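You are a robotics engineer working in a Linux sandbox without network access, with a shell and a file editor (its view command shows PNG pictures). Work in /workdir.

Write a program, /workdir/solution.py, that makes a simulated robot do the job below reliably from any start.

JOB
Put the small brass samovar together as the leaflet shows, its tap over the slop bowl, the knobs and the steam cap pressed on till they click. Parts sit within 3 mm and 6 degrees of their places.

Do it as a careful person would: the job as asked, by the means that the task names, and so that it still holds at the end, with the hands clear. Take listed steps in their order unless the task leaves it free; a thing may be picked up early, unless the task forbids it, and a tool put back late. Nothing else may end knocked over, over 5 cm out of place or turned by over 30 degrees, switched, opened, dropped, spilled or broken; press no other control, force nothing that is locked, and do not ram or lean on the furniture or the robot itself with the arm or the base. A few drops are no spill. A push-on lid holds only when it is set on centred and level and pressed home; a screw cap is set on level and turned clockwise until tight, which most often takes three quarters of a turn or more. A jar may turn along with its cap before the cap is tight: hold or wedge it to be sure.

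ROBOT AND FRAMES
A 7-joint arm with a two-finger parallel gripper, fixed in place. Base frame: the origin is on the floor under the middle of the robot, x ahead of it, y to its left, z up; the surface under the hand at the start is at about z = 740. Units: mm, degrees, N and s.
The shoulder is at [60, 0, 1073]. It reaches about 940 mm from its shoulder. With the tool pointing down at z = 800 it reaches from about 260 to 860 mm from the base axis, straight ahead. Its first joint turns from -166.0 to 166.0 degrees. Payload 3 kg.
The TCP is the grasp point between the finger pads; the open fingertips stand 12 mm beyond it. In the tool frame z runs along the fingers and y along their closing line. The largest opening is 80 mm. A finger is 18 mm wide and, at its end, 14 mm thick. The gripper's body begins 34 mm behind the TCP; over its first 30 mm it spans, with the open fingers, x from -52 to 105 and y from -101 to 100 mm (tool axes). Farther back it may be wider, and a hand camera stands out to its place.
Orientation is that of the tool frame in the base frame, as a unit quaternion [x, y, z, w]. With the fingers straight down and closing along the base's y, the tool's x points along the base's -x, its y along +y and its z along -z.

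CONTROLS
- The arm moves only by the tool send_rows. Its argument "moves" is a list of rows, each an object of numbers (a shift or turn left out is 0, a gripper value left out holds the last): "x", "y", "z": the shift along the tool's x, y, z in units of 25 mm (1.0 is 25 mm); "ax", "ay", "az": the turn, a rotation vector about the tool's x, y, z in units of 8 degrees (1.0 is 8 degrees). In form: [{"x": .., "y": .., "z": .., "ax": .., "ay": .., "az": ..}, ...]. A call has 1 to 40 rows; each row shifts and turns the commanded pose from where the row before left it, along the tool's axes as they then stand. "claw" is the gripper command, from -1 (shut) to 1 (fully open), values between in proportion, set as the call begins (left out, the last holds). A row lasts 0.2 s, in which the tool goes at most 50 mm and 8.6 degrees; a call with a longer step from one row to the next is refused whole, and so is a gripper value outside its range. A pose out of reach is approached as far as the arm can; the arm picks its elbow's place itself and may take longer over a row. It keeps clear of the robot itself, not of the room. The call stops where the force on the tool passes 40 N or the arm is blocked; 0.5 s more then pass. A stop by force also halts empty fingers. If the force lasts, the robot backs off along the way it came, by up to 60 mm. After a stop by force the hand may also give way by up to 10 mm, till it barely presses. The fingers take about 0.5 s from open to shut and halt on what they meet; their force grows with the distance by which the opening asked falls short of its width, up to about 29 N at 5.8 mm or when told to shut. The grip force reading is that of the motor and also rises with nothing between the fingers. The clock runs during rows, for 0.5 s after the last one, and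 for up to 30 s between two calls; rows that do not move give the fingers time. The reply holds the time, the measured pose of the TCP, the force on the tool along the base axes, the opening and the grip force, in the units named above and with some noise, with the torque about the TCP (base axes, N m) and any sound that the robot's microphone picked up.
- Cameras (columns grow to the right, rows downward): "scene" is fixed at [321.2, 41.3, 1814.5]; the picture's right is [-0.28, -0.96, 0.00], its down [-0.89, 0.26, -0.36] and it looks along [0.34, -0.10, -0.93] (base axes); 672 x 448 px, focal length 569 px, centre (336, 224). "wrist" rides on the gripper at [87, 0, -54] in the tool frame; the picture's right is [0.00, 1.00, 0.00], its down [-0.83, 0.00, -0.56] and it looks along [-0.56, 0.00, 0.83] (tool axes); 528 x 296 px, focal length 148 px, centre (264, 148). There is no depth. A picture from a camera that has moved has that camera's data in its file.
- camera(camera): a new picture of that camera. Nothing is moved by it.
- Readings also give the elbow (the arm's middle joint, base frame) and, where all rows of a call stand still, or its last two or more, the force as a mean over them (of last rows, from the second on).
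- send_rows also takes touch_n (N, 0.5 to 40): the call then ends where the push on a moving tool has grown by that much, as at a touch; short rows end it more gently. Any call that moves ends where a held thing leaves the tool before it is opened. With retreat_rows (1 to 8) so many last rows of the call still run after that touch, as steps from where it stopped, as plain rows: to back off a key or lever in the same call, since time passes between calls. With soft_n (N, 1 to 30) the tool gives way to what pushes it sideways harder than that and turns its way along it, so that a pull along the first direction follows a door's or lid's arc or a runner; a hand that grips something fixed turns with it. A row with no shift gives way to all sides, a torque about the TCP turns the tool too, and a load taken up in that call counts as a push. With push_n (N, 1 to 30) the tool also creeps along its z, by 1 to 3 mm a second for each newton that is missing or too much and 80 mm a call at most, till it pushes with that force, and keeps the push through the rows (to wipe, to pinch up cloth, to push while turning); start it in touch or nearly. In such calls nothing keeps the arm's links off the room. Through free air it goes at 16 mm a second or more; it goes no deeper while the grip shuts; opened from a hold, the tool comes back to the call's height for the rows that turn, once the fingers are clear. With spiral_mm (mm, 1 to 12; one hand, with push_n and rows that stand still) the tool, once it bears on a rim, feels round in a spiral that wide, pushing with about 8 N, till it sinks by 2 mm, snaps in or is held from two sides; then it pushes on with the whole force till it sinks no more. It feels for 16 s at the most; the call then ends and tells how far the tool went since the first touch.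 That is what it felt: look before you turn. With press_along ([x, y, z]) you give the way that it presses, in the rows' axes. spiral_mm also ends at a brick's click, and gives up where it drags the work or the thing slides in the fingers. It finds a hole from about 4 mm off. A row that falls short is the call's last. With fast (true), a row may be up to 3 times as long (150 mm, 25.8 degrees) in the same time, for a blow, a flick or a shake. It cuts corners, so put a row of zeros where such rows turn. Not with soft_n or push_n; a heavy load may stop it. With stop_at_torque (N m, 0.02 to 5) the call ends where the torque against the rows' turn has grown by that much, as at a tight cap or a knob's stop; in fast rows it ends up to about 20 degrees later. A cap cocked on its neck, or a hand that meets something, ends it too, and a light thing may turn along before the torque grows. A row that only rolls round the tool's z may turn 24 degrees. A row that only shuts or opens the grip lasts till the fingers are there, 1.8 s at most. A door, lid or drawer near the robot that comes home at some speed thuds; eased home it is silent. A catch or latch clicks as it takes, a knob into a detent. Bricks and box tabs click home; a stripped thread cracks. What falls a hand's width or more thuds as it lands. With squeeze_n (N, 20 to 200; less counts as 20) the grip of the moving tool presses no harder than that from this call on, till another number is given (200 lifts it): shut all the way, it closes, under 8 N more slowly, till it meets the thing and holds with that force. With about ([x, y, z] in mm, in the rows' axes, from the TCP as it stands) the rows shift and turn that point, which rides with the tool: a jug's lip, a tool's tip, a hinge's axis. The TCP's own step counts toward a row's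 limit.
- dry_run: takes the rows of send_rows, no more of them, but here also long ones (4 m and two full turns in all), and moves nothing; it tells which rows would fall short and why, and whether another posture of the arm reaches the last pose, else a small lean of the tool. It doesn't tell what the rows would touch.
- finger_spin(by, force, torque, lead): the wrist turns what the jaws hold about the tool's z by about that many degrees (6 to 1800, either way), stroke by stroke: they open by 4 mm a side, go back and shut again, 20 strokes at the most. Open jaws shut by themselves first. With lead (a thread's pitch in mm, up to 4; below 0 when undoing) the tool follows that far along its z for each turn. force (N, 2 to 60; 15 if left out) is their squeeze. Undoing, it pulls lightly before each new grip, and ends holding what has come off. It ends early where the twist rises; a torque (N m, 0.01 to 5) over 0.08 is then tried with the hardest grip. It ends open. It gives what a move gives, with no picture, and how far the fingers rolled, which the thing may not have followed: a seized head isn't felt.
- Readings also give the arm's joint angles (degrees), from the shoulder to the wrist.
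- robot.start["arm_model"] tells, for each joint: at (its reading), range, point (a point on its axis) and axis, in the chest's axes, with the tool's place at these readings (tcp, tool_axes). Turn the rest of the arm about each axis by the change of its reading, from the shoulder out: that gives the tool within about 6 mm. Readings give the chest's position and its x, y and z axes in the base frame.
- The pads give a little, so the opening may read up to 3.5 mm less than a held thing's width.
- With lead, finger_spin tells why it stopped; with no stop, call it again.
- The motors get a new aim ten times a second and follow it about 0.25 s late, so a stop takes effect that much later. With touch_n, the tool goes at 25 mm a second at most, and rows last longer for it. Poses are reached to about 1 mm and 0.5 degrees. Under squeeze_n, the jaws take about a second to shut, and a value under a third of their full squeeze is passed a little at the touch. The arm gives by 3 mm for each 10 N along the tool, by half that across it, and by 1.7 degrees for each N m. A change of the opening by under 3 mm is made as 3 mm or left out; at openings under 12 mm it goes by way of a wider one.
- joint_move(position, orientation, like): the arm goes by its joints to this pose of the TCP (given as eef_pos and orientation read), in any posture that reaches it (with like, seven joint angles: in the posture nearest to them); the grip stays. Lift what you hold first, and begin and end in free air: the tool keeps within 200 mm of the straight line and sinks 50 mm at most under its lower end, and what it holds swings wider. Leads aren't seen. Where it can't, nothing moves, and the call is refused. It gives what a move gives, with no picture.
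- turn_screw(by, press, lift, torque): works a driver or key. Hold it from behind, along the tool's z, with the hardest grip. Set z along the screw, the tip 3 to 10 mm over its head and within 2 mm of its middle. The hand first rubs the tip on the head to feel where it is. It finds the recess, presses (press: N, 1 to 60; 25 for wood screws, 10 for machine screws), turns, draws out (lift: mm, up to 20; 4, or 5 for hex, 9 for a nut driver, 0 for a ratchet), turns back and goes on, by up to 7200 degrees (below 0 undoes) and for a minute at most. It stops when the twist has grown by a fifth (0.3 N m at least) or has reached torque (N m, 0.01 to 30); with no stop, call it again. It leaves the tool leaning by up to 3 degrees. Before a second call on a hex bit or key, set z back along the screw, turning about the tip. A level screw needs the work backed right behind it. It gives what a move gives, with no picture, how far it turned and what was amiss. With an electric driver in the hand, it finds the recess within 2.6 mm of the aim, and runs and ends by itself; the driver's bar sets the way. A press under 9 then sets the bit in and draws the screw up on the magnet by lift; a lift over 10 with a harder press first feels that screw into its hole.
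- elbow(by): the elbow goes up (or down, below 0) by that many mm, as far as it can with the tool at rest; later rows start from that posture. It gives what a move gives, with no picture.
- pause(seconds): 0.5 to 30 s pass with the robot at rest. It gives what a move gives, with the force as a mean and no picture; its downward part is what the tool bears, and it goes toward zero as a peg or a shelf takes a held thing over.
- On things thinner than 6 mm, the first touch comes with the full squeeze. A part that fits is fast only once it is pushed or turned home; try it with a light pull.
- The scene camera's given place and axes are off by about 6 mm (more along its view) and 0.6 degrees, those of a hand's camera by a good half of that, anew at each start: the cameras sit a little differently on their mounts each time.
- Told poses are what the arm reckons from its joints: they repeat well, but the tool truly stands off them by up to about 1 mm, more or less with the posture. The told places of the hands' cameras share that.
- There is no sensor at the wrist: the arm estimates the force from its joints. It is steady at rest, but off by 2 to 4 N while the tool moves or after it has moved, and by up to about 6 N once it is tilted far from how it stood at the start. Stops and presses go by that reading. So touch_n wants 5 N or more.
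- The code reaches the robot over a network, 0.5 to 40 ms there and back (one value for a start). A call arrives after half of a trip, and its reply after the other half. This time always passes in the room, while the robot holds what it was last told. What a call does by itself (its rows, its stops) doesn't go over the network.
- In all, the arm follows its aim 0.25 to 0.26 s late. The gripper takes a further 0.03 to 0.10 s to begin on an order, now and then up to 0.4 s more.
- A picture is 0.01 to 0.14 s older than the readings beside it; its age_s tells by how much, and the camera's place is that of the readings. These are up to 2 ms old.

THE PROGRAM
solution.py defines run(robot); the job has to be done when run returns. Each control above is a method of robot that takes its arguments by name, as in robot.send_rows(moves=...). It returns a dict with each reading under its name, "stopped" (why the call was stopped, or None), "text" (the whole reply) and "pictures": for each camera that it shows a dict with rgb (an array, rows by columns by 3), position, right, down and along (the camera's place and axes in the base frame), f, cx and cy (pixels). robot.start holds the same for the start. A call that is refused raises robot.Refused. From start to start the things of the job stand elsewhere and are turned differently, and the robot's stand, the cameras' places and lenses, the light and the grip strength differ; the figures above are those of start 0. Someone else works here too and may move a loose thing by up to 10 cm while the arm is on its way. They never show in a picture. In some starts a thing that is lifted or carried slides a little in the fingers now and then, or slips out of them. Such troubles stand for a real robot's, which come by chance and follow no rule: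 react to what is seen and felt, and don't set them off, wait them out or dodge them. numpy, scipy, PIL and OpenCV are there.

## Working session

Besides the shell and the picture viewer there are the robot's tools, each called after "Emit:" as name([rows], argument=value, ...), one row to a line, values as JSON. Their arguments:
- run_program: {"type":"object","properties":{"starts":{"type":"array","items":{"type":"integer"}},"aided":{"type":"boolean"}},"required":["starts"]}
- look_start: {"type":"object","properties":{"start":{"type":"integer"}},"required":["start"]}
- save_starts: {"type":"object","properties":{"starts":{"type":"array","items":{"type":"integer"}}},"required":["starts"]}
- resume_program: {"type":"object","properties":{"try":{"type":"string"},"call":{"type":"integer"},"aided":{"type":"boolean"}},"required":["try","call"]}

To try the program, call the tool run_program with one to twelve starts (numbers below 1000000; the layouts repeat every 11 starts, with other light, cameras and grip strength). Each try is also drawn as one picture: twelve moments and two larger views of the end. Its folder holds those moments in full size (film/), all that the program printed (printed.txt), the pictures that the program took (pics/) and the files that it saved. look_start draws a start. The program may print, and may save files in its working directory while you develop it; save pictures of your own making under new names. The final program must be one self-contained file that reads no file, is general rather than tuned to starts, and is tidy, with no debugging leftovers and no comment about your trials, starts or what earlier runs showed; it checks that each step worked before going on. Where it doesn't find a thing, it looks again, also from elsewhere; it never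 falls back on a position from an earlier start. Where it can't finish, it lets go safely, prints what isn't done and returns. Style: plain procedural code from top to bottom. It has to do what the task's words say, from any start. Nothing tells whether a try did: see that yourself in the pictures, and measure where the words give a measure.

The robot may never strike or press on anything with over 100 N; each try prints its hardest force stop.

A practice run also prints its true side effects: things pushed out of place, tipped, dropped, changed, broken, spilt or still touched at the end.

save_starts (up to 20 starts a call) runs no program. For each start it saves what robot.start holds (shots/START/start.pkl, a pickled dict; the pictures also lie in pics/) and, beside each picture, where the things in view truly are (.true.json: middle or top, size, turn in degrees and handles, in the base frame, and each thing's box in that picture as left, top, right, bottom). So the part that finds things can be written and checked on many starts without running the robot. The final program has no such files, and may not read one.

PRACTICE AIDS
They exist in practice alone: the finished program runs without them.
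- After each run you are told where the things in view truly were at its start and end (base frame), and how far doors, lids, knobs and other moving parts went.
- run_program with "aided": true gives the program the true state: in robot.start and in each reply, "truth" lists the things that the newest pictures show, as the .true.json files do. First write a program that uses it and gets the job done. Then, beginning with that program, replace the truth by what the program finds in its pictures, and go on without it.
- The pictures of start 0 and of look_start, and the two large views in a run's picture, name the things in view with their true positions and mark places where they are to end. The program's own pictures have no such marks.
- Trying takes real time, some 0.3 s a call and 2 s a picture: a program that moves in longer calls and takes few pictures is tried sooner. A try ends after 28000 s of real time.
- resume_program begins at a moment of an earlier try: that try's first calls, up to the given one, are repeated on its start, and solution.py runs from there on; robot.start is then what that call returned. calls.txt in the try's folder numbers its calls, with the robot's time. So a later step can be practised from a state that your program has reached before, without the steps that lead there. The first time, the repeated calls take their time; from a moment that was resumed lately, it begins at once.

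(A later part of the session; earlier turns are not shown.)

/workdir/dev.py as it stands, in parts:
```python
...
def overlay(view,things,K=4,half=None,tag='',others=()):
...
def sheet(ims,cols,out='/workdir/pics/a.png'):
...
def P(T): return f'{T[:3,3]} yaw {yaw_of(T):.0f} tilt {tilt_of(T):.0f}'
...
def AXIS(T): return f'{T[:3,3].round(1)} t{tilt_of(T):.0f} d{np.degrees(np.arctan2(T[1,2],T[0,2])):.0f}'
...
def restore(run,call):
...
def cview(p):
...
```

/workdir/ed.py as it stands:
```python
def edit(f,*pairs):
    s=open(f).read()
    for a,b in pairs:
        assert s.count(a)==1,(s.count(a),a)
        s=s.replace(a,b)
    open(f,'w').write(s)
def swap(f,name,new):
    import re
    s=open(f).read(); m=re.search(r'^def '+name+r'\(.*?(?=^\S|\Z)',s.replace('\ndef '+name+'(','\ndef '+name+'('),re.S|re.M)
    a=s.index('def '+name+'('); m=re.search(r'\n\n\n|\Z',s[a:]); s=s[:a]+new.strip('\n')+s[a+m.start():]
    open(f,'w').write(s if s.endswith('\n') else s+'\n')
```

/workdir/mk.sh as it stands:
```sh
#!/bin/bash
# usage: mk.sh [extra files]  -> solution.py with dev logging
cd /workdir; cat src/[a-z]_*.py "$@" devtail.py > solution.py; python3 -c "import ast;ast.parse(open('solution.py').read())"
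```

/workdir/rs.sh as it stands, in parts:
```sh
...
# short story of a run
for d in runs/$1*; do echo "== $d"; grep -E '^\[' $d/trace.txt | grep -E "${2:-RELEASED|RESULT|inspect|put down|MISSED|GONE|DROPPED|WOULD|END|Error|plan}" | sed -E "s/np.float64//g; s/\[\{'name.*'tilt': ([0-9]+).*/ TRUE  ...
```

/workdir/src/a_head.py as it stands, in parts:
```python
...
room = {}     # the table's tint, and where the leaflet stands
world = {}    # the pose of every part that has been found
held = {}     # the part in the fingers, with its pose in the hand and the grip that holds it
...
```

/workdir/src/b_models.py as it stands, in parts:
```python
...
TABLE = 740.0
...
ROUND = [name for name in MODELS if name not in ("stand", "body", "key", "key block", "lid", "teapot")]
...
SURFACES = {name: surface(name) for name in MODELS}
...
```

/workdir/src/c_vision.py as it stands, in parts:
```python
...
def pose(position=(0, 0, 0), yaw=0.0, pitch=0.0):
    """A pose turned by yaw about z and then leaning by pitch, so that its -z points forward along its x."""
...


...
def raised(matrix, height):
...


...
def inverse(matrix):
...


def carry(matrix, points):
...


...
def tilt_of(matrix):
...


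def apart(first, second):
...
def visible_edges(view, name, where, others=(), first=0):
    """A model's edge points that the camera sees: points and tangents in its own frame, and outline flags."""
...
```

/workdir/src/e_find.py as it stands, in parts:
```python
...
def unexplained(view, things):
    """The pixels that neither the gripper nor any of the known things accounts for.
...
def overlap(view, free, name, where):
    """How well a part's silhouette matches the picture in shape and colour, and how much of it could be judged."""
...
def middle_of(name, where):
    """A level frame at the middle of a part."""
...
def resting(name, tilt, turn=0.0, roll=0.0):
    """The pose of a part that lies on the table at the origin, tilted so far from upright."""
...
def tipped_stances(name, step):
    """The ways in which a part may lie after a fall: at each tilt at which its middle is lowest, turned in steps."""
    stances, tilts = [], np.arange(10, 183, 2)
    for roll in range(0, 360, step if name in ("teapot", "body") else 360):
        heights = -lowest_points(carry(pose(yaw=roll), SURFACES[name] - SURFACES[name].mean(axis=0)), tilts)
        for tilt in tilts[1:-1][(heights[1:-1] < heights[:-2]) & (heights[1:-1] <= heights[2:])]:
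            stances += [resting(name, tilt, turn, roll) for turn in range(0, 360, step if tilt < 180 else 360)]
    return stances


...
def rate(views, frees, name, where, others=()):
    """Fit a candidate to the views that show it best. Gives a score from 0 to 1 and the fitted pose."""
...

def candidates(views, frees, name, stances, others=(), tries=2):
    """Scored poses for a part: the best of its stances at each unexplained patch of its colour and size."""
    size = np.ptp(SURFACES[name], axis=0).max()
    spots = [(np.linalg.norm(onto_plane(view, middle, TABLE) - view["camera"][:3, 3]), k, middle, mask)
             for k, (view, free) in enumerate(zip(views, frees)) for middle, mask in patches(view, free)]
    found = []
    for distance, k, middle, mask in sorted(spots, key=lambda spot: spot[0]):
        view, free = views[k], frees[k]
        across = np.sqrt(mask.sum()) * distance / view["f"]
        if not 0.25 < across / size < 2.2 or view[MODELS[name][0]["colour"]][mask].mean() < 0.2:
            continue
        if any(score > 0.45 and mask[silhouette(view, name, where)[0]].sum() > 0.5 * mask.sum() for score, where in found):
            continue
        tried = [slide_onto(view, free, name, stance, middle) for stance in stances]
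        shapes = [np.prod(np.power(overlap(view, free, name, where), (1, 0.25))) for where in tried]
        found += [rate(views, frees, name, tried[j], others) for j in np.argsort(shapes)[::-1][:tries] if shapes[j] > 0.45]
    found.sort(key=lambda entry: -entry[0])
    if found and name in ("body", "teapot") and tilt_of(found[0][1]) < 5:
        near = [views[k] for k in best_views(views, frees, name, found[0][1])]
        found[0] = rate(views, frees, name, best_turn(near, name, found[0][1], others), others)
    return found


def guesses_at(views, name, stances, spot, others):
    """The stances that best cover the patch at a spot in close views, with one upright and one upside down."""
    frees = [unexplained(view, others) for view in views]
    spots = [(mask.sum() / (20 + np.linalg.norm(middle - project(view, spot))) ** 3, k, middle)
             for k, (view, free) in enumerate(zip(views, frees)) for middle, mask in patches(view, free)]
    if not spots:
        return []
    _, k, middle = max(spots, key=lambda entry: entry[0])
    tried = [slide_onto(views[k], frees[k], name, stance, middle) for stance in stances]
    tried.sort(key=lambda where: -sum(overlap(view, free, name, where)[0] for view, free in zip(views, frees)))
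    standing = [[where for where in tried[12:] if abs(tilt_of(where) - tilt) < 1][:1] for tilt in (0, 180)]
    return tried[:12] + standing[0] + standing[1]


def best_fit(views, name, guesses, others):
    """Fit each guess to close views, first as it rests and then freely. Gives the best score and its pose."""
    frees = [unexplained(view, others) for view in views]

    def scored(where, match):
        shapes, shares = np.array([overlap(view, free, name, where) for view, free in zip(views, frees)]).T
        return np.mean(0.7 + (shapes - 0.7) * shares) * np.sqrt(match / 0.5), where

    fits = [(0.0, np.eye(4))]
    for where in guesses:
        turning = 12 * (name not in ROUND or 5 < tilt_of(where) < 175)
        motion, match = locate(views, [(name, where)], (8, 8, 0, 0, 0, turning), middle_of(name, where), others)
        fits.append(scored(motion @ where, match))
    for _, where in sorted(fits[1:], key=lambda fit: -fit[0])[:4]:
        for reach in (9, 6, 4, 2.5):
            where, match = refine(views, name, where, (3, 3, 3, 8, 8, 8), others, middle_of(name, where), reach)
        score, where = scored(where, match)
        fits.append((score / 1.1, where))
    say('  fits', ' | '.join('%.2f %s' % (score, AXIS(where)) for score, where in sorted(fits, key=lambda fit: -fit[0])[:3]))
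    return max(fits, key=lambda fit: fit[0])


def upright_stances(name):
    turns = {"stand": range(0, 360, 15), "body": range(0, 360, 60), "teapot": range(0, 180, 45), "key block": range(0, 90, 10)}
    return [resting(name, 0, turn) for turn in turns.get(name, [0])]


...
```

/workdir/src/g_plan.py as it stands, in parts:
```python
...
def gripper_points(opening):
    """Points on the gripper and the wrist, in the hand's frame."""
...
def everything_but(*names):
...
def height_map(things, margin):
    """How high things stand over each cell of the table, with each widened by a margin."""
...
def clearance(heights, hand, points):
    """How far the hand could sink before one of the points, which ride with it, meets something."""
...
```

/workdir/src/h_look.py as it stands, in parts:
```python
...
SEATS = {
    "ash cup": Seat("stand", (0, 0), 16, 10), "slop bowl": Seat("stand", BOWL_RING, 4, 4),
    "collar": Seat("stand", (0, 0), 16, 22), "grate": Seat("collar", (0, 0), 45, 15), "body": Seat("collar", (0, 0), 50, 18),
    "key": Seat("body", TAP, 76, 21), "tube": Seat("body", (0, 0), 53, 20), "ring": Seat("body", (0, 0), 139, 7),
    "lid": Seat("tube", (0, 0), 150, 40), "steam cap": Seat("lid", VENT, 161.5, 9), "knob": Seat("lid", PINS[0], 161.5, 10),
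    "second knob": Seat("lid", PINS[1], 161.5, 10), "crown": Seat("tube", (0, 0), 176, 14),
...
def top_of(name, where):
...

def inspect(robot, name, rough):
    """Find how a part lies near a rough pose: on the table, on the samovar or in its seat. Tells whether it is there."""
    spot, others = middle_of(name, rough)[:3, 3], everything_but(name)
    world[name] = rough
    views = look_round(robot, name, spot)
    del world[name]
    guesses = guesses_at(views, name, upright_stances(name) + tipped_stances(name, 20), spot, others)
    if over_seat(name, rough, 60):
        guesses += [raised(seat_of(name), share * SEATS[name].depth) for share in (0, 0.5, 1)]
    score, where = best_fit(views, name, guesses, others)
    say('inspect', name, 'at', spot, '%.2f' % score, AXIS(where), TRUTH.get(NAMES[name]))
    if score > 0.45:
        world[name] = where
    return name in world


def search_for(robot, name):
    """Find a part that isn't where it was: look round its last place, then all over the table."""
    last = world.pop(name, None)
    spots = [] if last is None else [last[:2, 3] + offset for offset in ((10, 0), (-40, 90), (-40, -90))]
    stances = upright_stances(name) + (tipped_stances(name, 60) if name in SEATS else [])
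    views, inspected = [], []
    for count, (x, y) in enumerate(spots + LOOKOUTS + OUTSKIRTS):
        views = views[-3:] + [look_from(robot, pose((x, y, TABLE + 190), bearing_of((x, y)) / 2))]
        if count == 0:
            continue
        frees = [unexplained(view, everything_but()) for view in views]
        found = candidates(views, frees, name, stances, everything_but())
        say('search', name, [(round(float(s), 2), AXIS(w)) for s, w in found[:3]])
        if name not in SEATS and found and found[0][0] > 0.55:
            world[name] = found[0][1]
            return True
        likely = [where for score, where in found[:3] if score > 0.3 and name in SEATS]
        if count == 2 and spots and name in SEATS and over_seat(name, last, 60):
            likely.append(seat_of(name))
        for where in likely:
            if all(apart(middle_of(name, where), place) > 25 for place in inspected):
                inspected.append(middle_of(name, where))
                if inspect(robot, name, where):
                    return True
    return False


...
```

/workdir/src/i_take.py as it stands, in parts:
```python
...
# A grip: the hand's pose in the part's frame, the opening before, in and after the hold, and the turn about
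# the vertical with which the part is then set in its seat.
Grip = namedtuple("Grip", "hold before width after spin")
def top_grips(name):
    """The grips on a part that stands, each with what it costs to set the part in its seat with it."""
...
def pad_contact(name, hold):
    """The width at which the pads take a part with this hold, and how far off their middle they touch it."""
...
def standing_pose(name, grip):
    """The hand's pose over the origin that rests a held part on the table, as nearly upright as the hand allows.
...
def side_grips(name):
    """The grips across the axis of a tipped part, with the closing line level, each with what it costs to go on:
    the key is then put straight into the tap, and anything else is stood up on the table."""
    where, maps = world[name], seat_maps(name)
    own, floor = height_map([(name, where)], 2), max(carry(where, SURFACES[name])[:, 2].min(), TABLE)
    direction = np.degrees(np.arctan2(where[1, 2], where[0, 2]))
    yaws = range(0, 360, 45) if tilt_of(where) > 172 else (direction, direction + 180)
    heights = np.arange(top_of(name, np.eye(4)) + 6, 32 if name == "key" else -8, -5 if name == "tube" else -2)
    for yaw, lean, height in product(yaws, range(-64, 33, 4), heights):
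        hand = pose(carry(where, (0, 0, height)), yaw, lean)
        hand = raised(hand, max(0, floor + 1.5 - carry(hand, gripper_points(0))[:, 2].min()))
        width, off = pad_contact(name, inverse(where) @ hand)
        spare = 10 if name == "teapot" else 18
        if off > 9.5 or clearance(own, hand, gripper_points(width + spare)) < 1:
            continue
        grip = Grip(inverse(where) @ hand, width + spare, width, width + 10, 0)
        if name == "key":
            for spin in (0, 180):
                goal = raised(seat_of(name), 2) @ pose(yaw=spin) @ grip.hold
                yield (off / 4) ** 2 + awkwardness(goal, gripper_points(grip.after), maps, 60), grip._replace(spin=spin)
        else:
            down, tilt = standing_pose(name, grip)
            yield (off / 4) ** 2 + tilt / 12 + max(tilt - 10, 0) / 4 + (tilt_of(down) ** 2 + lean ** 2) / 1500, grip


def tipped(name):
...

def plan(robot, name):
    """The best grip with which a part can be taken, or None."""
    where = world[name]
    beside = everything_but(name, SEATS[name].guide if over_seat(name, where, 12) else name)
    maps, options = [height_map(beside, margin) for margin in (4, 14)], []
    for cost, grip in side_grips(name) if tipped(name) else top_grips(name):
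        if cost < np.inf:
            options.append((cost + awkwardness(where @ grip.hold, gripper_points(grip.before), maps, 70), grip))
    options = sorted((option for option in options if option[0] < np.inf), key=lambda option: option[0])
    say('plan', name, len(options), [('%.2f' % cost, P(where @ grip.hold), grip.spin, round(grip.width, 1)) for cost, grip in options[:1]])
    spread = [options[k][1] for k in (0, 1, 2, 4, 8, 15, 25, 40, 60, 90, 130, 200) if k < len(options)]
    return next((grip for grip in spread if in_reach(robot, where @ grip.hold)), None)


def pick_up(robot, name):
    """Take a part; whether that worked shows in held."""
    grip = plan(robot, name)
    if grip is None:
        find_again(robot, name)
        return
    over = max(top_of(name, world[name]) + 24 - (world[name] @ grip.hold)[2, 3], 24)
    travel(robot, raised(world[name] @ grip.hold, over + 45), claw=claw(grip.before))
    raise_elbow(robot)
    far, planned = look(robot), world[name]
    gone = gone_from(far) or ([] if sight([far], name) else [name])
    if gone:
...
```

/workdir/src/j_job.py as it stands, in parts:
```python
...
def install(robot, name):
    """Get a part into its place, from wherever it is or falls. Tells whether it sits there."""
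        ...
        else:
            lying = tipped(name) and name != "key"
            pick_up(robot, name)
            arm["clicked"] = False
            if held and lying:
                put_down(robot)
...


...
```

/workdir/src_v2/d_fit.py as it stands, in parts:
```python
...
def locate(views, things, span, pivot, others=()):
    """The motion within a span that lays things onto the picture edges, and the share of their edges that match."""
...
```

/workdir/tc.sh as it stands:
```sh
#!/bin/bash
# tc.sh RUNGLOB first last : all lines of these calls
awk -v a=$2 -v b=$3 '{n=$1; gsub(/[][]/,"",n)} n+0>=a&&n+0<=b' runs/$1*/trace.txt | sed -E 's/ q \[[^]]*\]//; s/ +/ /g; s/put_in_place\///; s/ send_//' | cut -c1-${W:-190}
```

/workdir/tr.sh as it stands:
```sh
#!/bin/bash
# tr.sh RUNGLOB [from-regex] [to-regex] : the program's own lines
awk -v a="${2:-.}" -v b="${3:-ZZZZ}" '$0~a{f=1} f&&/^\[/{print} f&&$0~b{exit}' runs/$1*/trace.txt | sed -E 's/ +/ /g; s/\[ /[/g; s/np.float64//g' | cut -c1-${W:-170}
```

View /workdir/pics/a.png

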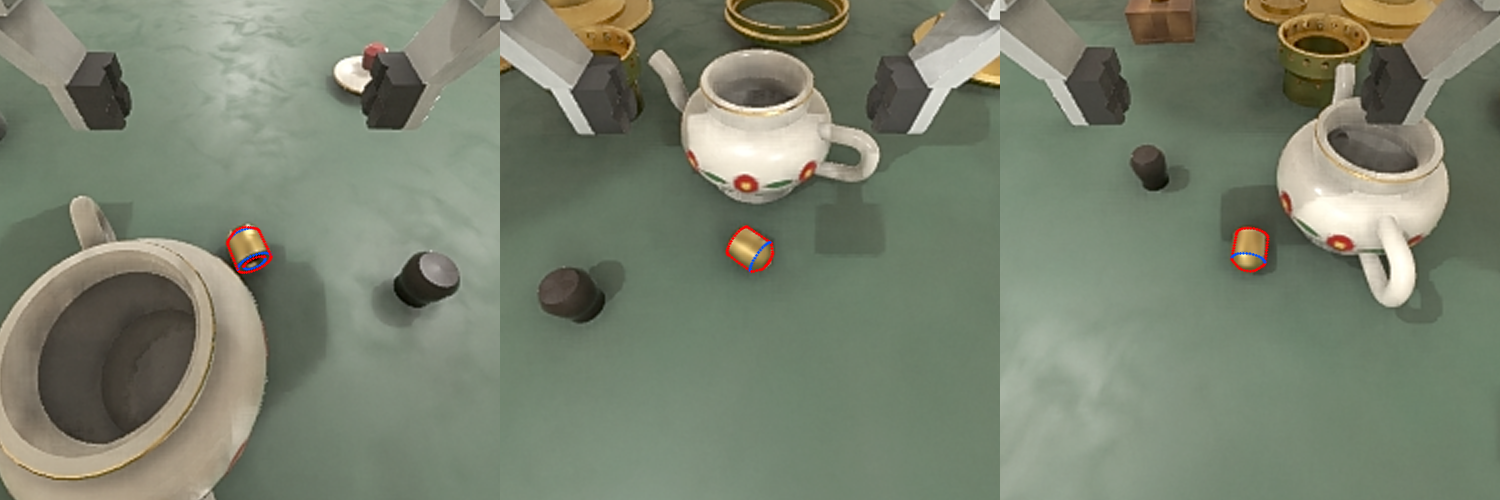

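```bash
cd /workdir; for s in 2 1; do W=260 ./tr.sh 025_start$s | grep -E "RELEASED|RESULT|fits|inspect|put down|search|GONE" | sed -E "s/\[\{'name[^}]*'centre': (\[[^]]*\])[^}]*'tilt': ([0-9]+).*/ TRUE \1 t\2/; s/\[\{'name.*//" | cut -c1-150; done
```

```text
[24] RELEASED grate [437.9 404.1 882.5] yaw -7 tilt 70
[29] search grate [(0.83, '[488.8 415.5 740. ] t0 d0'), (0.51, '[482.4 411.8 759.7] t138 d60'), (0.3, '[748.1 263.6 759.7] t138 d180')]
[37] fits 0.90 [489.1 415.3 740. ] t0 d0 | 0.82 [489.1 415.3 740. ] t0 d-42 | 0.30 [483.7 411.3 758.7] t138 d51
[37] inspect grate at [489.1 415.5 744.1] 0.90 [489.1 415.3 740. ] t0 d0  TRUE [490.0, 415.0, 752.0] t0
[37] RESULT grate 0 [489.1 415.3 740. ] t0 d0  TRUE [490.0, 415.0, 752.0] t0
[49] RELEASED second knob [415.1 -94. 867.3] yaw -20 tilt 70
[55] search second knob [(0.45, '[520.4 -202.8 740. ] t0 d0'), (0.0, '[529.1 -217.1 748. ] t86 d120'), (0.0, '[528.8 -217.9 748. ] t86 d120')]
[62] fits 0.73 [519.7 -202.5 762.5] t179 d-161 | 0.72 [519.6 -202.7 762. ] t180 d180 | 0.49 [519.7 -202.8 742.1] t6 d96
[62] inspect second knob at [520.6 -202.8 750.3] 0.73 [519.7 -202.5 762.5] t179 d-161  TRUE [425.0, -99.0, 871.0] t70
[73] put down second knob ('[440. -120. 755.7] yaw -90 tilt 52', 'tilt 112')
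[88] fits 0.83 [438.3 -124.8 748. ] t86 d88 | 0.83 [438.3 -124.8 748. ] t86 d88 | 0.78 [438.1 -124.8 747.4] t85 d87
[88] inspect second knob at [440.2 -106.5 751.9] 0.83 [438.3 -124.8 748. ] t86 d88  TRUE [439.0, -114.0, 749.0] t86
[99] put down second knob ('[440. -120. 758.6] yaw -90 tilt 56', 'tilt 14')
[113] fits 0.75 [438.5 -119.6 740.8] t1 d-88 | 0.73 [438.5 -119.5 740. ] t0 d0 | 0.53 [438.7 -121.7 759.9] t174 d90
[113] inspect second knob at [439. -114.8 753.2] 0.75 [438.5 -119.6 740.8] t1 d-88  TRUE [439.0, -120.0, 751.0] t0
[113] RESULT second knob 2 [438.5 -119.6 740.8] t1 d-88  TRUE [439.0, -120.0, 751.0] t0
[125] RELEASED tube [707.9 406.2 759.1] yaw -8 tilt 28
[129] search tube [(0.89, '[676.4 406.3 758.7] t90 d-177'), (0.87, '[539.5 399.9 758.7] t90 d3')]
[137] fits 0.82 [539. 399.1 758.7] t90 d3 | 0.82 [675.9 405.3 758.7] t90 d-177 | 0.78 [676. 405.6 757.5] t89 d-177
[137] inspect tube at [607.9 402.9 758.9] 0.82 [539. 399.1 758.7] t90 d3  TRUE [608.0, 403.0, 759.0] t90
[147] put down tube ('[640. 400. 824.7] yaw -30 tilt 68', 'tilt 10')
[153] search tube [(0.78, '[540.7 428.4 758.7] t90 d2'), (0.77, '[677.6 434.1 758.7] t90 d-178')]
[161] fits 0.79 [540. 428.2 764. ] t92 d2 | 0.79 [540. 428.2 764. ] t92 d2 | 0.79 [676.8 433.8 758.7] t88 d-178
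[161] inspect tube at [609.1 431.3 758.9] 0.79 [540. 428.2 764. ] t92 d2  TRUE [610.0, 430.0, 759.0] t90
[172] put down tube ('[680. 400. 829.6] yaw -0 tilt 72', 'tilt 8')
[186] fits 0.68 [671.3 401.2 739.6] t0 d-32 | 0.67 [671.7 400.9 876.6] t180 d150 | 0.66 [671.3 400.8 877. ] t180 d180
[186] inspect tube at [677.9 400.1 808.7] 0.68 [671.3 401.2 739.6] t0 d-32  TRUE [672.0, 401.0, 808.0] t180
[186] RESULT tube 2 [671.3 401.2 739.6] t0 d-32  TRUE [672.0, 401.0, 808.0] t180
[198] RELEASED china lid [466.3 -332.4 874.5] yaw -2 tilt 70
[204] search china lid [(0.91, '[490. -336.7 740. ] t0 d0'), (0.55, '[479.4 -335.3 762.9] t136 d-1'), (0.37, '[919.7 138.1 740. ] t0 d0')]
[212] fits 0.85 [490.7 -337.5 740. ] t0 d0 | 0.79 [490.2 -338. 739.2] t1 d43 | 0.34 [491.8 -324.5 760.7] t134 d-85
[212] inspect china lid at [490.2 -336.7 749.5] 0.85 [490.7 -337.5 740. ] t0 d0  TRUE [491.0, -338.0, 754.0] t0
[212] RESULT china lid 0 [490.7 -337.5 740. ] t0 d0  TRUE [491.0, -338.0, 754.0] t0
[14] GONE ['knob']
[18] search knob [(0.66, '[541.3 -103.9 740. ] t0 d0'), (0.42, '[539.9 -104.2 762. ] t180 d180'), (0.27, '[780.2 217. 748. ] t86 d180')]
[26] fits 0.73 [541.9 -103.6 740. ] t0 d0 | 0.70 [541.7 -103.8 740.3] t2 d31 | 0.52 [540.4 -102.7 759.7] t174 d-32
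[26] inspect knob at [541.6 -103.9 750.3] 0.73 [541.9 -103.6 740. ] t0 d0  TRUE [542.0, -104.0, 751.0] t0
[37] RELEASED knob [418.4 -134.2 800.2] yaw -74 tilt 60
[42] search knob [(0.44, '[416.5 -202.3 740. ] t0 d0'), (0.4, '[422.4 -211.5 748. ] t86 d119'), (0.38, '[415.3 -201.3 762. ] t180 d180')]
[51] fits 0.74 [413.3 -193.4 748. ] t86 d-64 | 0.74 [413.7 -193.2 748. ] t86 d-66 | 0.69 [413.2 -193.4 747.7] t86 d-64
[51] inspect knob at [416.7 -202.3 750.3] 0.74 [413.3 -193.4 748. ] t86 d-64  TRUE [418.0, -204.0, 749.0] t86
[62] put down knob ('[440. -120. 758.9] yaw -60 tilt 56', 'tilt 10')
[76] fits 0.77 [440.2 -116.9 740. ] t0 d0 | 0.72 [440.3 -117.2 740.1] t2 d104 | 0.51 [439.5 -118.2 759.9] t174 d63
[76] inspect knob at [437.1 -114.4 752.1] 0.77 [440.2 -116.9 740. ] t0 d0  TRUE [440.0, -117.0, 751.0] t0
[76] RESULT knob 1 [440.2 -116.9 740. ] t0 d0  TRUE [440.0, -117.0, 751.0] t0
[87] RELEASED crown [600.3 -89.9 825.3] yaw -25 tilt 60
[91] search crown [(0.74, '[691.2 -146.9 780. ] t180 d180'), (0.51, '[659.4 -139.2 762.3] t76 d3'), (0.0, '[946. 369.1 762.3] t76 d120')]
[99] fits 0.57 [690.6 -146.3 778.3] t180 d44 | 0.57 [691.2 -146.4 780. ] t180 d180 | 0.34 [699.2 -132.3 761.1] t79 d-122
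[99] inspect crown at [691. -146.9 757.6] 0.57 [690.6 -146.3 778.3] t180 d44  TRUE [615.0, -99.0, 835.0] t60
[111] put down crown ('[640. -80. 770.2] yaw 60 tilt 62', 'tilt 86')
[125] fits 0.65 [638.6 -69.6 763.3] t78 d-116 | 0.65 [638.6 -69.6 763.2] t78 d-116 | 0.65 [638.6 -69.6 763.3] t78 d-116
[125] inspect crown at [630.9 -96.5 767.9] 0.65 [638.6 -69.6 763.3] t78 d-116  TRUE [630.0, -88.0, 767.0] t78
[135] put down crown ('[640. -80. 779.6] yaw 60 tilt 64', 'tilt 6')
[149] fits 0.77 [641.9 -77. 740. ] t0 d0 | 0.73 [641.9 -76.8 740. ] t1 d-83 | 0.47 [655.8 -93.3 761.1] t73 d130
[149] inspect crown at [641.3 -78.5 764.3] 0.77 [641.9 -77. 740. ] t0 d0  TRUE [642.0, -77.0, 760.0] t0
[149] RESULT crown 2 [641.9 -77. 740. ] t0 d0  TRUE [642.0, -77.0, 760.0] t0
[161] RELEASED teapot [604. -277.3 784.7] yaw -16 tilt 49
[165] search teapot [(0.42, '[576. -212.7 756.4] t42 d-1'), (0.4, '[583.9 -229.3 756.4] t42 d60'), (0.39, '[586.5 -197.3 756.4] t42 d-59')]
[172] fits 0.55 [594.7 -237.1 762.8] t66 d87 | 0.52 [594.5 -236.4 762.1] t64 d86 | 0.49 [595.8 -236.2 762.1] t64 d90
[172] inspect teapot at [595.8 -212. 776.6] 0.55 [594.7 -237.1 762.8] t66 d87  TRUE [596.0, -212.0, 774.0] t66
[182] put down teapot ('[520. -160. 799.1] yaw -60 tilt 70', 'tilt 1')
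[196] fits 0.55 [519.4 -160.7 796. ] t180 d-167 | 0.53 [519.4 -160.7 796. ] t180 d173 | 0.52 [520.5 -161.2 795.7] t177 d156
[196] inspect teapot at [520.1 -161.9 770.8] 0.55 [519.4 -160.7 796. ] t180 d-167  TRUE [520.0, -161.0, 768.0] t0
[200] GONE ['second knob']
[206] search second knob [(0.69, '[555. -185.7 740. ] t0 d0'), (0.42, '[556.1 -186.4 762. ] t180 d180'), (0.28, '[777.4 226.4 748. ] t86 d-174')]
[214] fits 0.59 [555.1 -185.2 740. ] t0 d0 | 0.59 [544.2 -174.2 754.4] t87 d-45 | 0.56 [554.1 -185.1 740.1] t4 d-4
[214] inspect second knob at [555.2 -185.7 750.3] 0.59 [555.1 -185.2 740. ] t0 d0  TRUE [440.0, -117.0, 751.0] t0
[231] search teapot [(0.46, '[508.7 -179.2 756.4] t42 d65'), (0.43, '[498.2 -163.1 756.4] t42 d3')]
[240] fits 0.59 [520.2 -163. 796. ] t180 d178 | 0.55 [521.2 -163.1 795.9] t177 d-150 | 0.55 [520.2 -163.8 796. ] t180 d177
[240] inspect teapot at [517.7 -161.3 776.4] 0.59 [520.2 -163. 796. ] t180 d178  TRUE [521.0, -164.0, 768.0] t0
[256] GONE ['teapot']
[262] search teapot [(0.45, '[508.7 -147.5 756.4] t42 d-60'), (0.44, '[498.4 -163.4 756.4] t42 d3')]
[271] fits 0.56 [520.1 -164. 796. ] t180 d-179 | 0.53 [520.1 -164. 796. ] t180 d180 | 0.50 [520.6 -163.4 740. ] t0 d0
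[271] inspect teapot at [519.5 -164.2 776.6] 0.56 [520.1 -164. 796. ] t180 d-179  TRUE [521.0, -164.0, 768.0] t0
[271] RESULT teapot 5 [520.1 -164. 796. ] t180 d-179  TRUE [521.0, -164.0, 768.0] t0
[283] RELEASED ash cup [402.7 104.3 794.7] yaw -12 tilt 60
[287] search ash cup [(0.85, '[382.5 95. 740. ] t0 d0'), (0.68, '[383.3 94.7 762. ] t180 d180'), (0.21, '[785.5 236.8 758. ] t90 d114')]
[295] fits 0.85 [382.3 95.3 740. ] t0 d0 | 0.79 [382.2 95.5 739.8] t0 d-77 | 0.59 [382. 96.8 762. ] t180 d180
[295] inspect ash cup at [382.7 95. 749.4] 0.85 [382.3 95.3 740. ] t0 d0  TRUE [383.0, 95.0, 751.0] t0
[295] RESULT ash cup 0 [382.3 95.3 740. ] t0 d0  TRUE [383.0, 95.0, 751.0] t0
```

```bash
cd /workdir; cat > e1.py <<'E'
from ed import *
f='src/e_find.py'
edit(f,('''"teapot": range(0, 180, 45), "key block"''','''"teapot": range(0, 360, 20), "key block"'''),
('''            stances += [resting(name, tilt, turn, roll) for turn in range(0, 360, step if tilt < 180 else 360)]
    return stances''','''            stances += [resting(name, tilt, turn, roll) for turn in range(0, 360, step if tilt < 180 else 360)]
    return [where for where in stances if name != "tube" or tilt_of(where) < 175]'''),
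('''def candidates(views, frees, name, stances, others=(), tries=2):''','''def shortlist(tried, merits, count, tilts):
    """The best few of these poses with their merits, and besides the best at each of the given tilts."""
    ranked = sorted(zip(merits, tried), key=lambda entry: -entry[0])
    extra = [next((entry for entry in ranked if abs(tilt_of(entry[1]) - tilt) < 1), ranked[0]) for tilt in tilts]
    return ranked[:count] + [entry for entry in extra if entry[0] < ranked[:count][-1][0]]


def candidates(views, frees, name, stances, others=()):'''),
('''        found += [rate(views, frees, name, tried[j], others) for j in np.argsort(shapes)[::-1][:tries] if shapes[j] > 0.45]''',
'''        found += [rate(views, frees, name, where, others) for shape, where in shortlist(tried, shapes, 2, [0]) if shape > 0.45]'''),
('''    tried.sort(key=lambda where: -sum(overlap(view, free, name, where)[0] for view, free in zip(views, frees)))
    standing = [[where for where in tried[12:] if abs(tilt_of(where) - tilt) < 1][:1] for tilt in (0, 180)]
    return tried[:12] + standing[0] + standing[1]''','''    shapes = [sum(overlap(view, free, name, where)[0] for view, free in zip(views, frees)) for where in tried]
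    return [where for _, where in shortlist(tried, shapes, 12, [0, 180])]'''))
E
python3 e1.py; cat > t25.py <<'E'
exec(open('dev.py').read())
run,call,n=sys.argv[1],int(sys.argv[2]),sys.argv[3]
L,k=restore(run,call)
V=[cview(p) for p in L[k-2:k+1]]
rough=world.pop(n); others=everything_but(n); spot=middle_of(n,rough)[:3,3]
t0=time.time(); g=guesses_at(V,n,upright_stances(n)+tipped_stances(n,20),spot,others); print(time.time()-t0,[AXIS(x) for x in g])
s,T=best_fit(V,n,g,others); print(time.time()-t0)
U=[x for x in g if tilt_of(x)<1]; s2,T2=best_fit(V,n,U,others); print(P(T2))
sheet([overlay(v,[(n,X)],2,160) for X in (T,T2) for v in V],3)
E
python3 t25.py 025_start1 196 teapot
```

```text
5.754817008972168 ['[ 519.7 -160.7  796. ] t180 d180', '[ 519.7 -161.6  740. ] t0 d0', '[ 519.9 -162.   796. ] t180 d180', '[ 519.  -161.7  740. ] t0 d0', '[ 519.1 -160.5  796. ] t180 d180', '[ 519.8 -160.9  796. ] t180 d180', '[ 519.2 -160.5  796. ] t180 d180', '[ 519.2 -161.1  796. ] t180 d180', '[ 519.4 -161.8  796. ] t180 d180', '[ 519.8 -161.3  796. ] t180 d180', '[ 519.4 -161.3  796. ] t180 d180', '[ 519.1 -161.2  796. ] t180 d180']
  fits 0.65 [ 520.3 -160.6  740. ] t0 d0 | 0.60 [ 521.1 -160.2  740.1] t1 d-151 | 0.56 [ 520.2 -160.6  740. ] t0 d0
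12.74293065071106
  fits 0.65 [ 520.3 -160.6  740. ] t0 d0 | 0.60 [ 521.1 -160.2  740.1] t1 d-151 | 0.56 [ 520.2 -160.6  740. ] t0 d0
[ 520.32 -160.63  740.  ] yaw -25 tilt 0
```

View /workdir/pics/a.png

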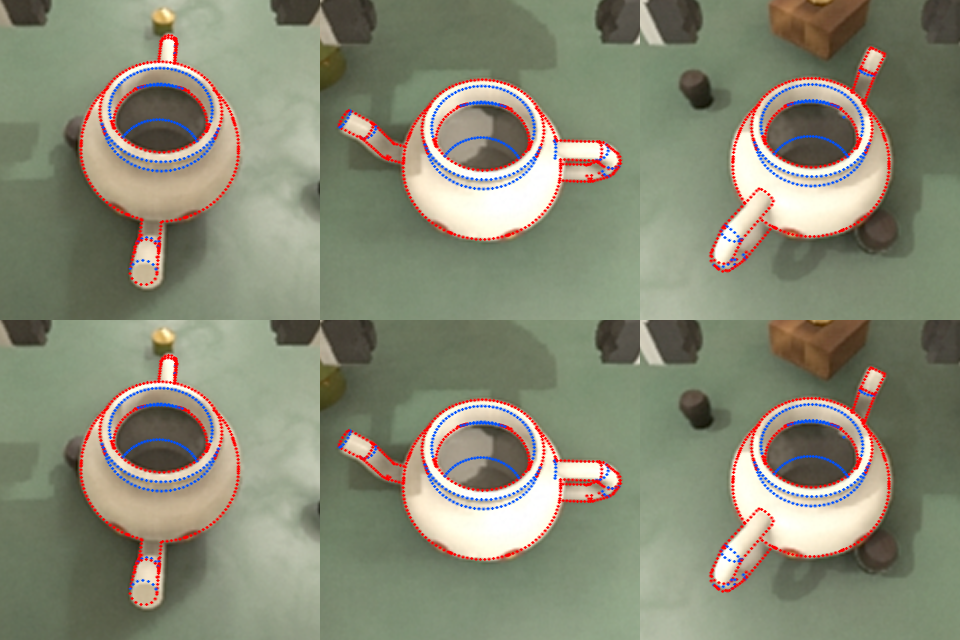

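```bash
cd /workdir; cat > t26.py <<'E'
exec(open('dev.py').read())
def say(*a): pass
out=[]
def do(tag,V,n,spot,others):
    frees=[unexplained(v,others) for v in V]
    g=guesses_at(V,n,upright_stances(n)+tipped_stances(n,20),spot,others); rows=[]
    for where in g:
        turning = 12 * (n not in ROUND or 5 < tilt_of(where) < 175)
        motion, match = locate(V, [(n, where)], (8, 8, 0, 0, 0, turning), middle_of(n, where), others); where=motion@where
        shapes, shares = np.array([overlap(view, free, n, where) for view, free in zip(V, frees)]).T
        cnt=sum(len(visible_edges(v,n,where,others)[0]) for v in V)
        rows.append((tilt_of(where),np.mean(0.7 + (shapes - 0.7) * shares),match,cnt))
    out.append((tag,n,np.array(rows))); pickle.dump(out,open(f'cls{sys.argv[1]}.pkl','wb'))
for s in sys.argv[1]:
    d=f'runs/025_start{s}'; L=pickle.load(open(d+'/log.pkl','rb')); room.update(pickle.load(open(d+'/room.pkl','rb')))
    seen={}
    for line in open(d+'/trace.txt'):
        m=re.match(r'\[(\d+)\] inspect (.*) at \[([^]]*)\] \S+ \[.*?\] t(\d+)',line)
        if not m or m[2]=='tube': continue
        call,n=int(m[1]),m[2]; key=(n,int(m[4])//60); seen[key]=seen.get(key,0)+1
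        if seen[key]>2: continue
        k=max(i for i,p in enumerate(L) if p['call']<=call); world.clear(); world.update(L[k]['world']); world.pop(n)
        do(f'{s}:{call}:t{m[4]}',[cview(p) for p in L[k-2:k+1]],n,np.array(m[3].split(),float),everything_but())
E
(python3 t26.py 15 & python3 t26.py 23; wait)
cat > t27.py <<'E'
import pickle,numpy as np
for tag,n,R in pickle.load(open('cls15.pkl','rb'))+pickle.load(open('cls23.pkl','rb')):
    cls=np.where(R[:,0]<5,0,np.where(R[:,0]>175,2,1)); s=f'{tag:12s}{n:12s}'
    for e in (0,0.2,0.35):
        sc=R[:,1]*np.sqrt(R[:,2]/.5)*(R[:,3]/R[:,3].max())**e
        s+=' | '+' '.join('%.2f'%sc[cls==c].max(initial=0) for c in range(3))
    print(s)
E
python3 t27.py
```

```text
1:26:t0     knob         | 0.73 0.39 0.47 | 0.69 0.36 0.47 | 0.65 0.35 0.47
1:51:t86    knob         | 0.27 0.74 0.29 | 0.25 0.71 0.29 | 0.24 0.69 0.29
1:76:t0     knob         | 0.77 0.39 0.47 | 0.72 0.37 0.47 | 0.69 0.36 0.47
1:99:t180   crown        | 0.30 0.34 0.57 | 0.30 0.33 0.57 | 0.30 0.33 0.57
1:125:t78   crown        | 0.38 0.62 0.28 | 0.37 0.61 0.28 | 0.37 0.60 0.28
1:149:t0    crown        | 0.77 0.46 0.35 | 0.77 0.46 0.35 | 0.76 0.45 0.35
1:172:t66   teapot       | 0.29 0.52 0.36 | 0.29 0.51 0.35 | 0.29 0.51 0.34
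1:196:t180  teapot       | 0.65 0.00 0.53 | 0.65 0.00 0.51 | 0.65 0.00 0.49
1:214:t0    second knob  | 0.59 0.48 0.44 | 0.55 0.42 0.44 | 0.52 0.39 0.44
1:240:t180  teapot       | 0.68 0.38 0.59 | 0.68 0.37 0.57 | 0.68 0.36 0.55
1:295:t0    ash cup      | 0.85 0.40 0.59 | 0.85 0.38 0.56 | 0.85 0.37 0.54
5:210:t90   steam cap    | 0.56 0.76 0.00 | 0.51 0.71 0.00 | 0.47 0.68 0.00
5:222:t90   steam cap    | 0.55 0.72 0.00 | 0.49 0.68 0.00 | 0.45 0.65 0.00
5:308:t0    slop bowl    | 0.69 0.45 0.38 | 0.69 0.42 0.34 | 0.69 0.42 0.31
5:331:t64   teapot       | 0.32 0.64 0.35 | 0.32 0.63 0.34 | 0.32 0.62 0.32
5:357:t180  teapot       | 0.69 0.00 0.66 | 0.68 0.00 0.63 | 0.68 0.00 0.61
5:384:t108  teapot       | 0.33 0.53 0.35 | 0.31 0.51 0.32 | 0.30 0.49 0.30
5:434:t0    teapot       | 0.69 0.00 0.59 | 0.69 0.00 0.56 | 0.69 0.00 0.54
2:37:t0     grate        | 0.90 0.29 0.23 | 0.90 0.27 0.21 | 0.90 0.26 0.20
2:62:t179   second knob  | 0.48 0.47 0.72 | 0.45 0.43 0.72 | 0.42 0.41 0.72
2:88:t86    second knob  | 0.47 0.83 0.45 | 0.44 0.79 0.45 | 0.42 0.76 0.45
2:113:t1    second knob  | 0.73 0.39 0.51 | 0.68 0.37 0.51 | 0.65 0.35 0.51
2:212:t0    china lid    | 0.85 0.32 0.24 | 0.77 0.32 0.24 | 0.71 0.32 0.24
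3:38:t90    steam cap    | 0.47 0.65 0.00 | 0.42 0.63 0.00 | 0.38 0.61 0.00
3:64:t0     steam cap    | 0.78 0.60 0.00 | 0.70 0.57 0.00 | 0.64 0.56 0.00
3:89:t180   sieve        | 0.27 0.36 0.65 | 0.26 0.35 0.65 | 0.25 0.34 0.65
3:116:t79   sieve        | 0.25 0.63 0.36 | 0.24 0.61 0.36 | 0.23 0.59 0.36
3:143:t0    sieve        | 0.75 0.30 0.19 | 0.71 0.29 0.19 | 0.69 0.28 0.19
3:170:t90   collar       | 0.29 0.69 0.28 | 0.27 0.62 0.28 | 0.26 0.58 0.28
3:196:t1    collar       | 0.60 0.41 0.51 | 0.57 0.38 0.51 | 0.55 0.36 0.51
3:223:t86   knob         | 0.35 0.70 0.29 | 0.33 0.66 0.29 | 0.31 0.64 0.29
3:247:t84   knob         | 0.36 0.66 0.29 | 0.34 0.63 0.29 | 0.32 0.62 0.29
3:271:t0    knob         | 0.76 0.42 0.48 | 0.70 0.40 0.48 | 0.67 0.38 0.48
```

```bash
cd /workdir; W=230 ./tc.sh 025_start2 141 150; W=230 ./tc.sh 025_start2 168 179
```

```text
 [141] picture 45 pick_up
[141] fit tube match 0.42 loose 0.44 [ 4.8 0.4 -0.1 0.2 -2.2 -2.7]
[141] sight tube [538.6 400.7 758.7] yaw -177 tilt 90 match 0.42 shape 0.91 err [-69.4 -2.3 23.7]
 [142] pick_up t 312.1 [621.1, 404.5, 795.7] F [0.8, -1.1, 0.6] w 55.7 0.0 
 [143] pick_up {'touch_n': 9} t 314.6 [621.6, 404.6, 759.1] F [2.0, -0.3, 0.8] w 55.7 0.0 
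 [144] pick_up/set_fingers {'claw': -1.0} t 316.0 [621.6, 404.6, 759.1] F [2.5, 0.2, 1.4] w 36.6 37.4 
 [145] picture 46 pick_up
[145] gripped tube 36.6 match 0.43 [ 0.4 0.1 -0.3 0.1 -0.2 0.1] err [-69. -3.3 23.7]
 [146] pick_up t 317.0 [621.5, 404.5, 766.1] F [0.0, -0.9, -2.7] w 36.6 37.8 
[147] put down tube ('[640. 400. 824.7] yaw -30 tilt 68', 'tilt 10')
 [148] put_down/travel t 319.1 [621.9, 404.3, 844.7] F [-0.1, 0.4, -1.0] w 0.0 29.4 STOP stopped in row 5: the held thing left the tool; the commanded pose is now the measured one 
 [149] put_down/set_fingers {'claw': 1.0} t 320.6 [621.9, 404.2, 844.9] F [2.0, 2.1, 0.2] w 79.4 0.1 
 [150] put_down/find_again/search_for/look_from/travel t 324.0 [548.6, 400.6, 929.7] F [1.3, -1.2, -1.0] w 79.4 0.2 
 [168] pick_up {'touch_n': 9} t 364.7 [628.5, 431.2, 759.1] F [0.7, -1.5, -1.5] w 55.4 0.1 
 [169] pick_up/set_fingers {'claw': -1.0} t 366.0 [628.5, 431.2, 759.6] F [0.9, -1.3, -1.6] w 37.4 37.8 
 [170] picture 54 pick_up
[170] gripped tube 37.4 match 0.37 [-0.2 0.2 1. 0.1 0.1 0.2] err [-69.3 -3.5 31. ]
 [171] pick_up t 367.0 [629.0, 431.9, 767.9] F [-0.6, 0.7, -2.5] w 37.4 37.9 
[172] put down tube ('[680. 400. 829.6] yaw -0 tilt 72', 'tilt 8')
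 [173] put_down/travel t 373.1 [680.3, 400.3, 848.4] F [-2.3, -0.7, -0.1] w 37.4 38.0 
 [174] picture 55 put_down
[174] held tube [3.9 0.8] across 1.9 match 0.40 [ 3.7 0.6 -2.4] 0.39
[174] SLID
 [175] put_down {'touch_n': 6} t 376.1 [680.5, 400.0, 828.9] F [-2.7, -4.2, 1.1] w 37.5 38.1 
 [176] put_down/let_go/set_fingers {'claw': 0.18} t 377.4 [680.5, 400.0, 828.9] F [-2.4, -3.0, 1.0] w 47.5 0.0 
 [177] put_down/let_go t 382.9 [680.9, 400.0, 975.9] F [-2.3, -1.7, 0.0] w 47.5 0.1 
 [178] put_down/travel {'claw': 1.0} t 387.1 [668.3, 400.2, 957.3] F [0.4, 0.5, -1.1] w 80.0 0.1 
 [179] put_down/inspect/look_round/look_from/travel t 391.0 [689.2, 383.2, 901.6] F [0.9, -0.5, -0.7] w 80.0 0.1 
```

```bash
cd /workdir; cat > e1.py <<'E'
from ed import *
edit('src/e_find.py',('''    return max(fits, key=lambda fit: fit[0])''','''    return max(fits, key=lambda fit: fit[0] * (0.87 if tilt_of(fit[1]) > 170 else 1))'''),
('''Gives the best score and its pose."""
    frees = [unexplained(view, others) for view in views]

    def scored''','''Gives the best score and its pose;
    upside down counts as the least likely."""
    frees = [unexplained(view, others) for view in views]

    def scored'''))
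edit('src/h_look.py',('''def inspect(robot, name, rough):''','''def foot_first(name, where, last):
    """The pose of a part. The tube's ends look alike: its foot is the lower one, or the one nearer its last place."""
    if name != "tube":
        return where
    ends = [where, where @ pose((0, 0, top_of(name, np.eye(4))), 0, 180)]
    return min(ends, key=lambda end: (tilt_of(end) > 110, 0 if last is None else apart(end, last)))


def inspect(robot, name, rough):'''),
('''    if score > 0.45:
        world[name] = where
''','''    if score > 0.45:
        world[name] = foot_first(name, where, rough)
'''),
('''                if inspect(robot, name, where):''','''                if inspect(robot, name, foot_first(name, where, last)):'''))
edit('src/i_take.py',('''            yield (off / 4) ** 2 + tilt / 12 + max(tilt - 10, 0) / 4 + (tilt_of(down) ** 2 + lean ** 2) / 1500, grip
''','''            unsteady = max(tilt - (5 if name == "tube" else 10), 0)
            yield (off / 4) ** 2 + tilt / 12 + unsteady / 4 + (tilt_of(down) ** 2 + lean ** 2) / 1500, grip


def rescue_grips(name):
    """The grips from any side with which a tipped part can at least be moved out of a tight spot."""
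    where = world[name]
    own, floor = height_map([(name, where)], 1), max(carry(where, SURFACES[name])[:, 2].min(), TABLE)
    direction = np.degrees(np.arctan2(where[1, 2], where[0, 2]))
    middle = carry(where, (0, 0, top_of(name, np.eye(4)) / 2))
    for square, lean, lift in product(range(0, 360, 90), range(-48, 49, 12), (0, 5)):
        hand = pose(middle, direction + square, lean)
        hand = raised(hand, lift + max(0, floor + 1.5 - carry(hand, gripper_points(0))[:, 2].min()))
        width, off = pad_contact(name, inverse(where) @ hand)
        for skew, spare in product(range(-30, 31, 10), (8, 16)):
            askew = pose(hand[:3, 3], direction + square + skew, lean)
            before = pad_contact(name, inverse(where) @ askew)[0] + spare
            if off < 9.5 and before > width and clearance(own, askew, gripper_points(before)) > 1:
                yield (off / 4) ** 2 + (skew / 12) ** 2 + 12 / spare, Grip(inverse(where) @ askew, before, width, width + 10, None)
'''),
('''def plan(robot, name):
    """The best grip with which a part can be taken, or None."""''','''def plan(robot, name, grips):
    """The best of the grips, given with their costs, with which a part can be taken, or None."""'''),
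('''    for cost, grip in side_grips(name) if tipped(name) else top_grips(name):
''','''    for cost, grip in grips:
'''),
('''    grip = plan(robot, name)
''','''    if tipped(name):
        grip = plan(robot, name, side_grips(name)) or plan(robot, name, rescue_grips(name))
    else:
        grip = plan(robot, name, top_grips(name))
'''),
('''        grip = Grip(inverse(where) @ hand, width + spare, width, width + 10, 0)''','''        grip = Grip(inverse(where) @ hand, width + spare, width, width + 10, None)'''),
('''# the vertical with which the part is then set in its seat.''','''# the vertical with which the part is then set in its seat (None if it has to be put down and taken anew).'''))
edit('src/j_job.py',('''            lying = tipped(name) and name != "key"
''',''),('''            if held and lying:''','''            if held and held["grip"].spin is None:'''))
E
python3 e1.py; cat > t25.py <<'E'
exec(open('dev.py').read())
L,k=restore('025_start5',210)
SEATS.update({k: v._replace(guide="stand") for k, v in SEATS.items()})
n='steam cap'; in_reach=lambda r,g: True
world[n]=pose((601.5,-269.6,747.8),-96+180,90)
t0=time.time(); G=list(rescue_grips(n)); print(len(G),time.time()-t0); g=plan(None,n,G); print(g, standing_pose(n,g))
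E
python3 t25.py
```

```text
672 0.17450690269470215
plan steam cap 21 [('7.63', '[ 600.59 -278.3   755.14] yaw 14 tilt 12', None, np.float64(17.5))]
Grip(hold=array([[ 0.21,  0.  ,  0.98,  7.34],
       [-0.92,  0.34,  0.2 ,  0.  ],
       [-0.33, -0.94,  0.07,  8.75],
       [ 0.  ,  0.  ,  0.  ,  1.  ]]), before=np.float64(37.77409184439293), width=np.float64(17.500000000000007), after=np.float64(27.500000000000007), spin=None) (array([[  0.94,   0.  ,   0.34,   0.  ],
       [  0.  ,   1.  ,   0.  ,   0.  ],
       [ -0.34,   0.  ,   0.94, 755.47],
       [  0.  ,   0.  ,   0.  ,   1.  ]]), np.float64(79.55782693825225))
```

```bash
cd /workdir; ./mk.sh; cp -r src src_v3
```

```text
(no output)
```

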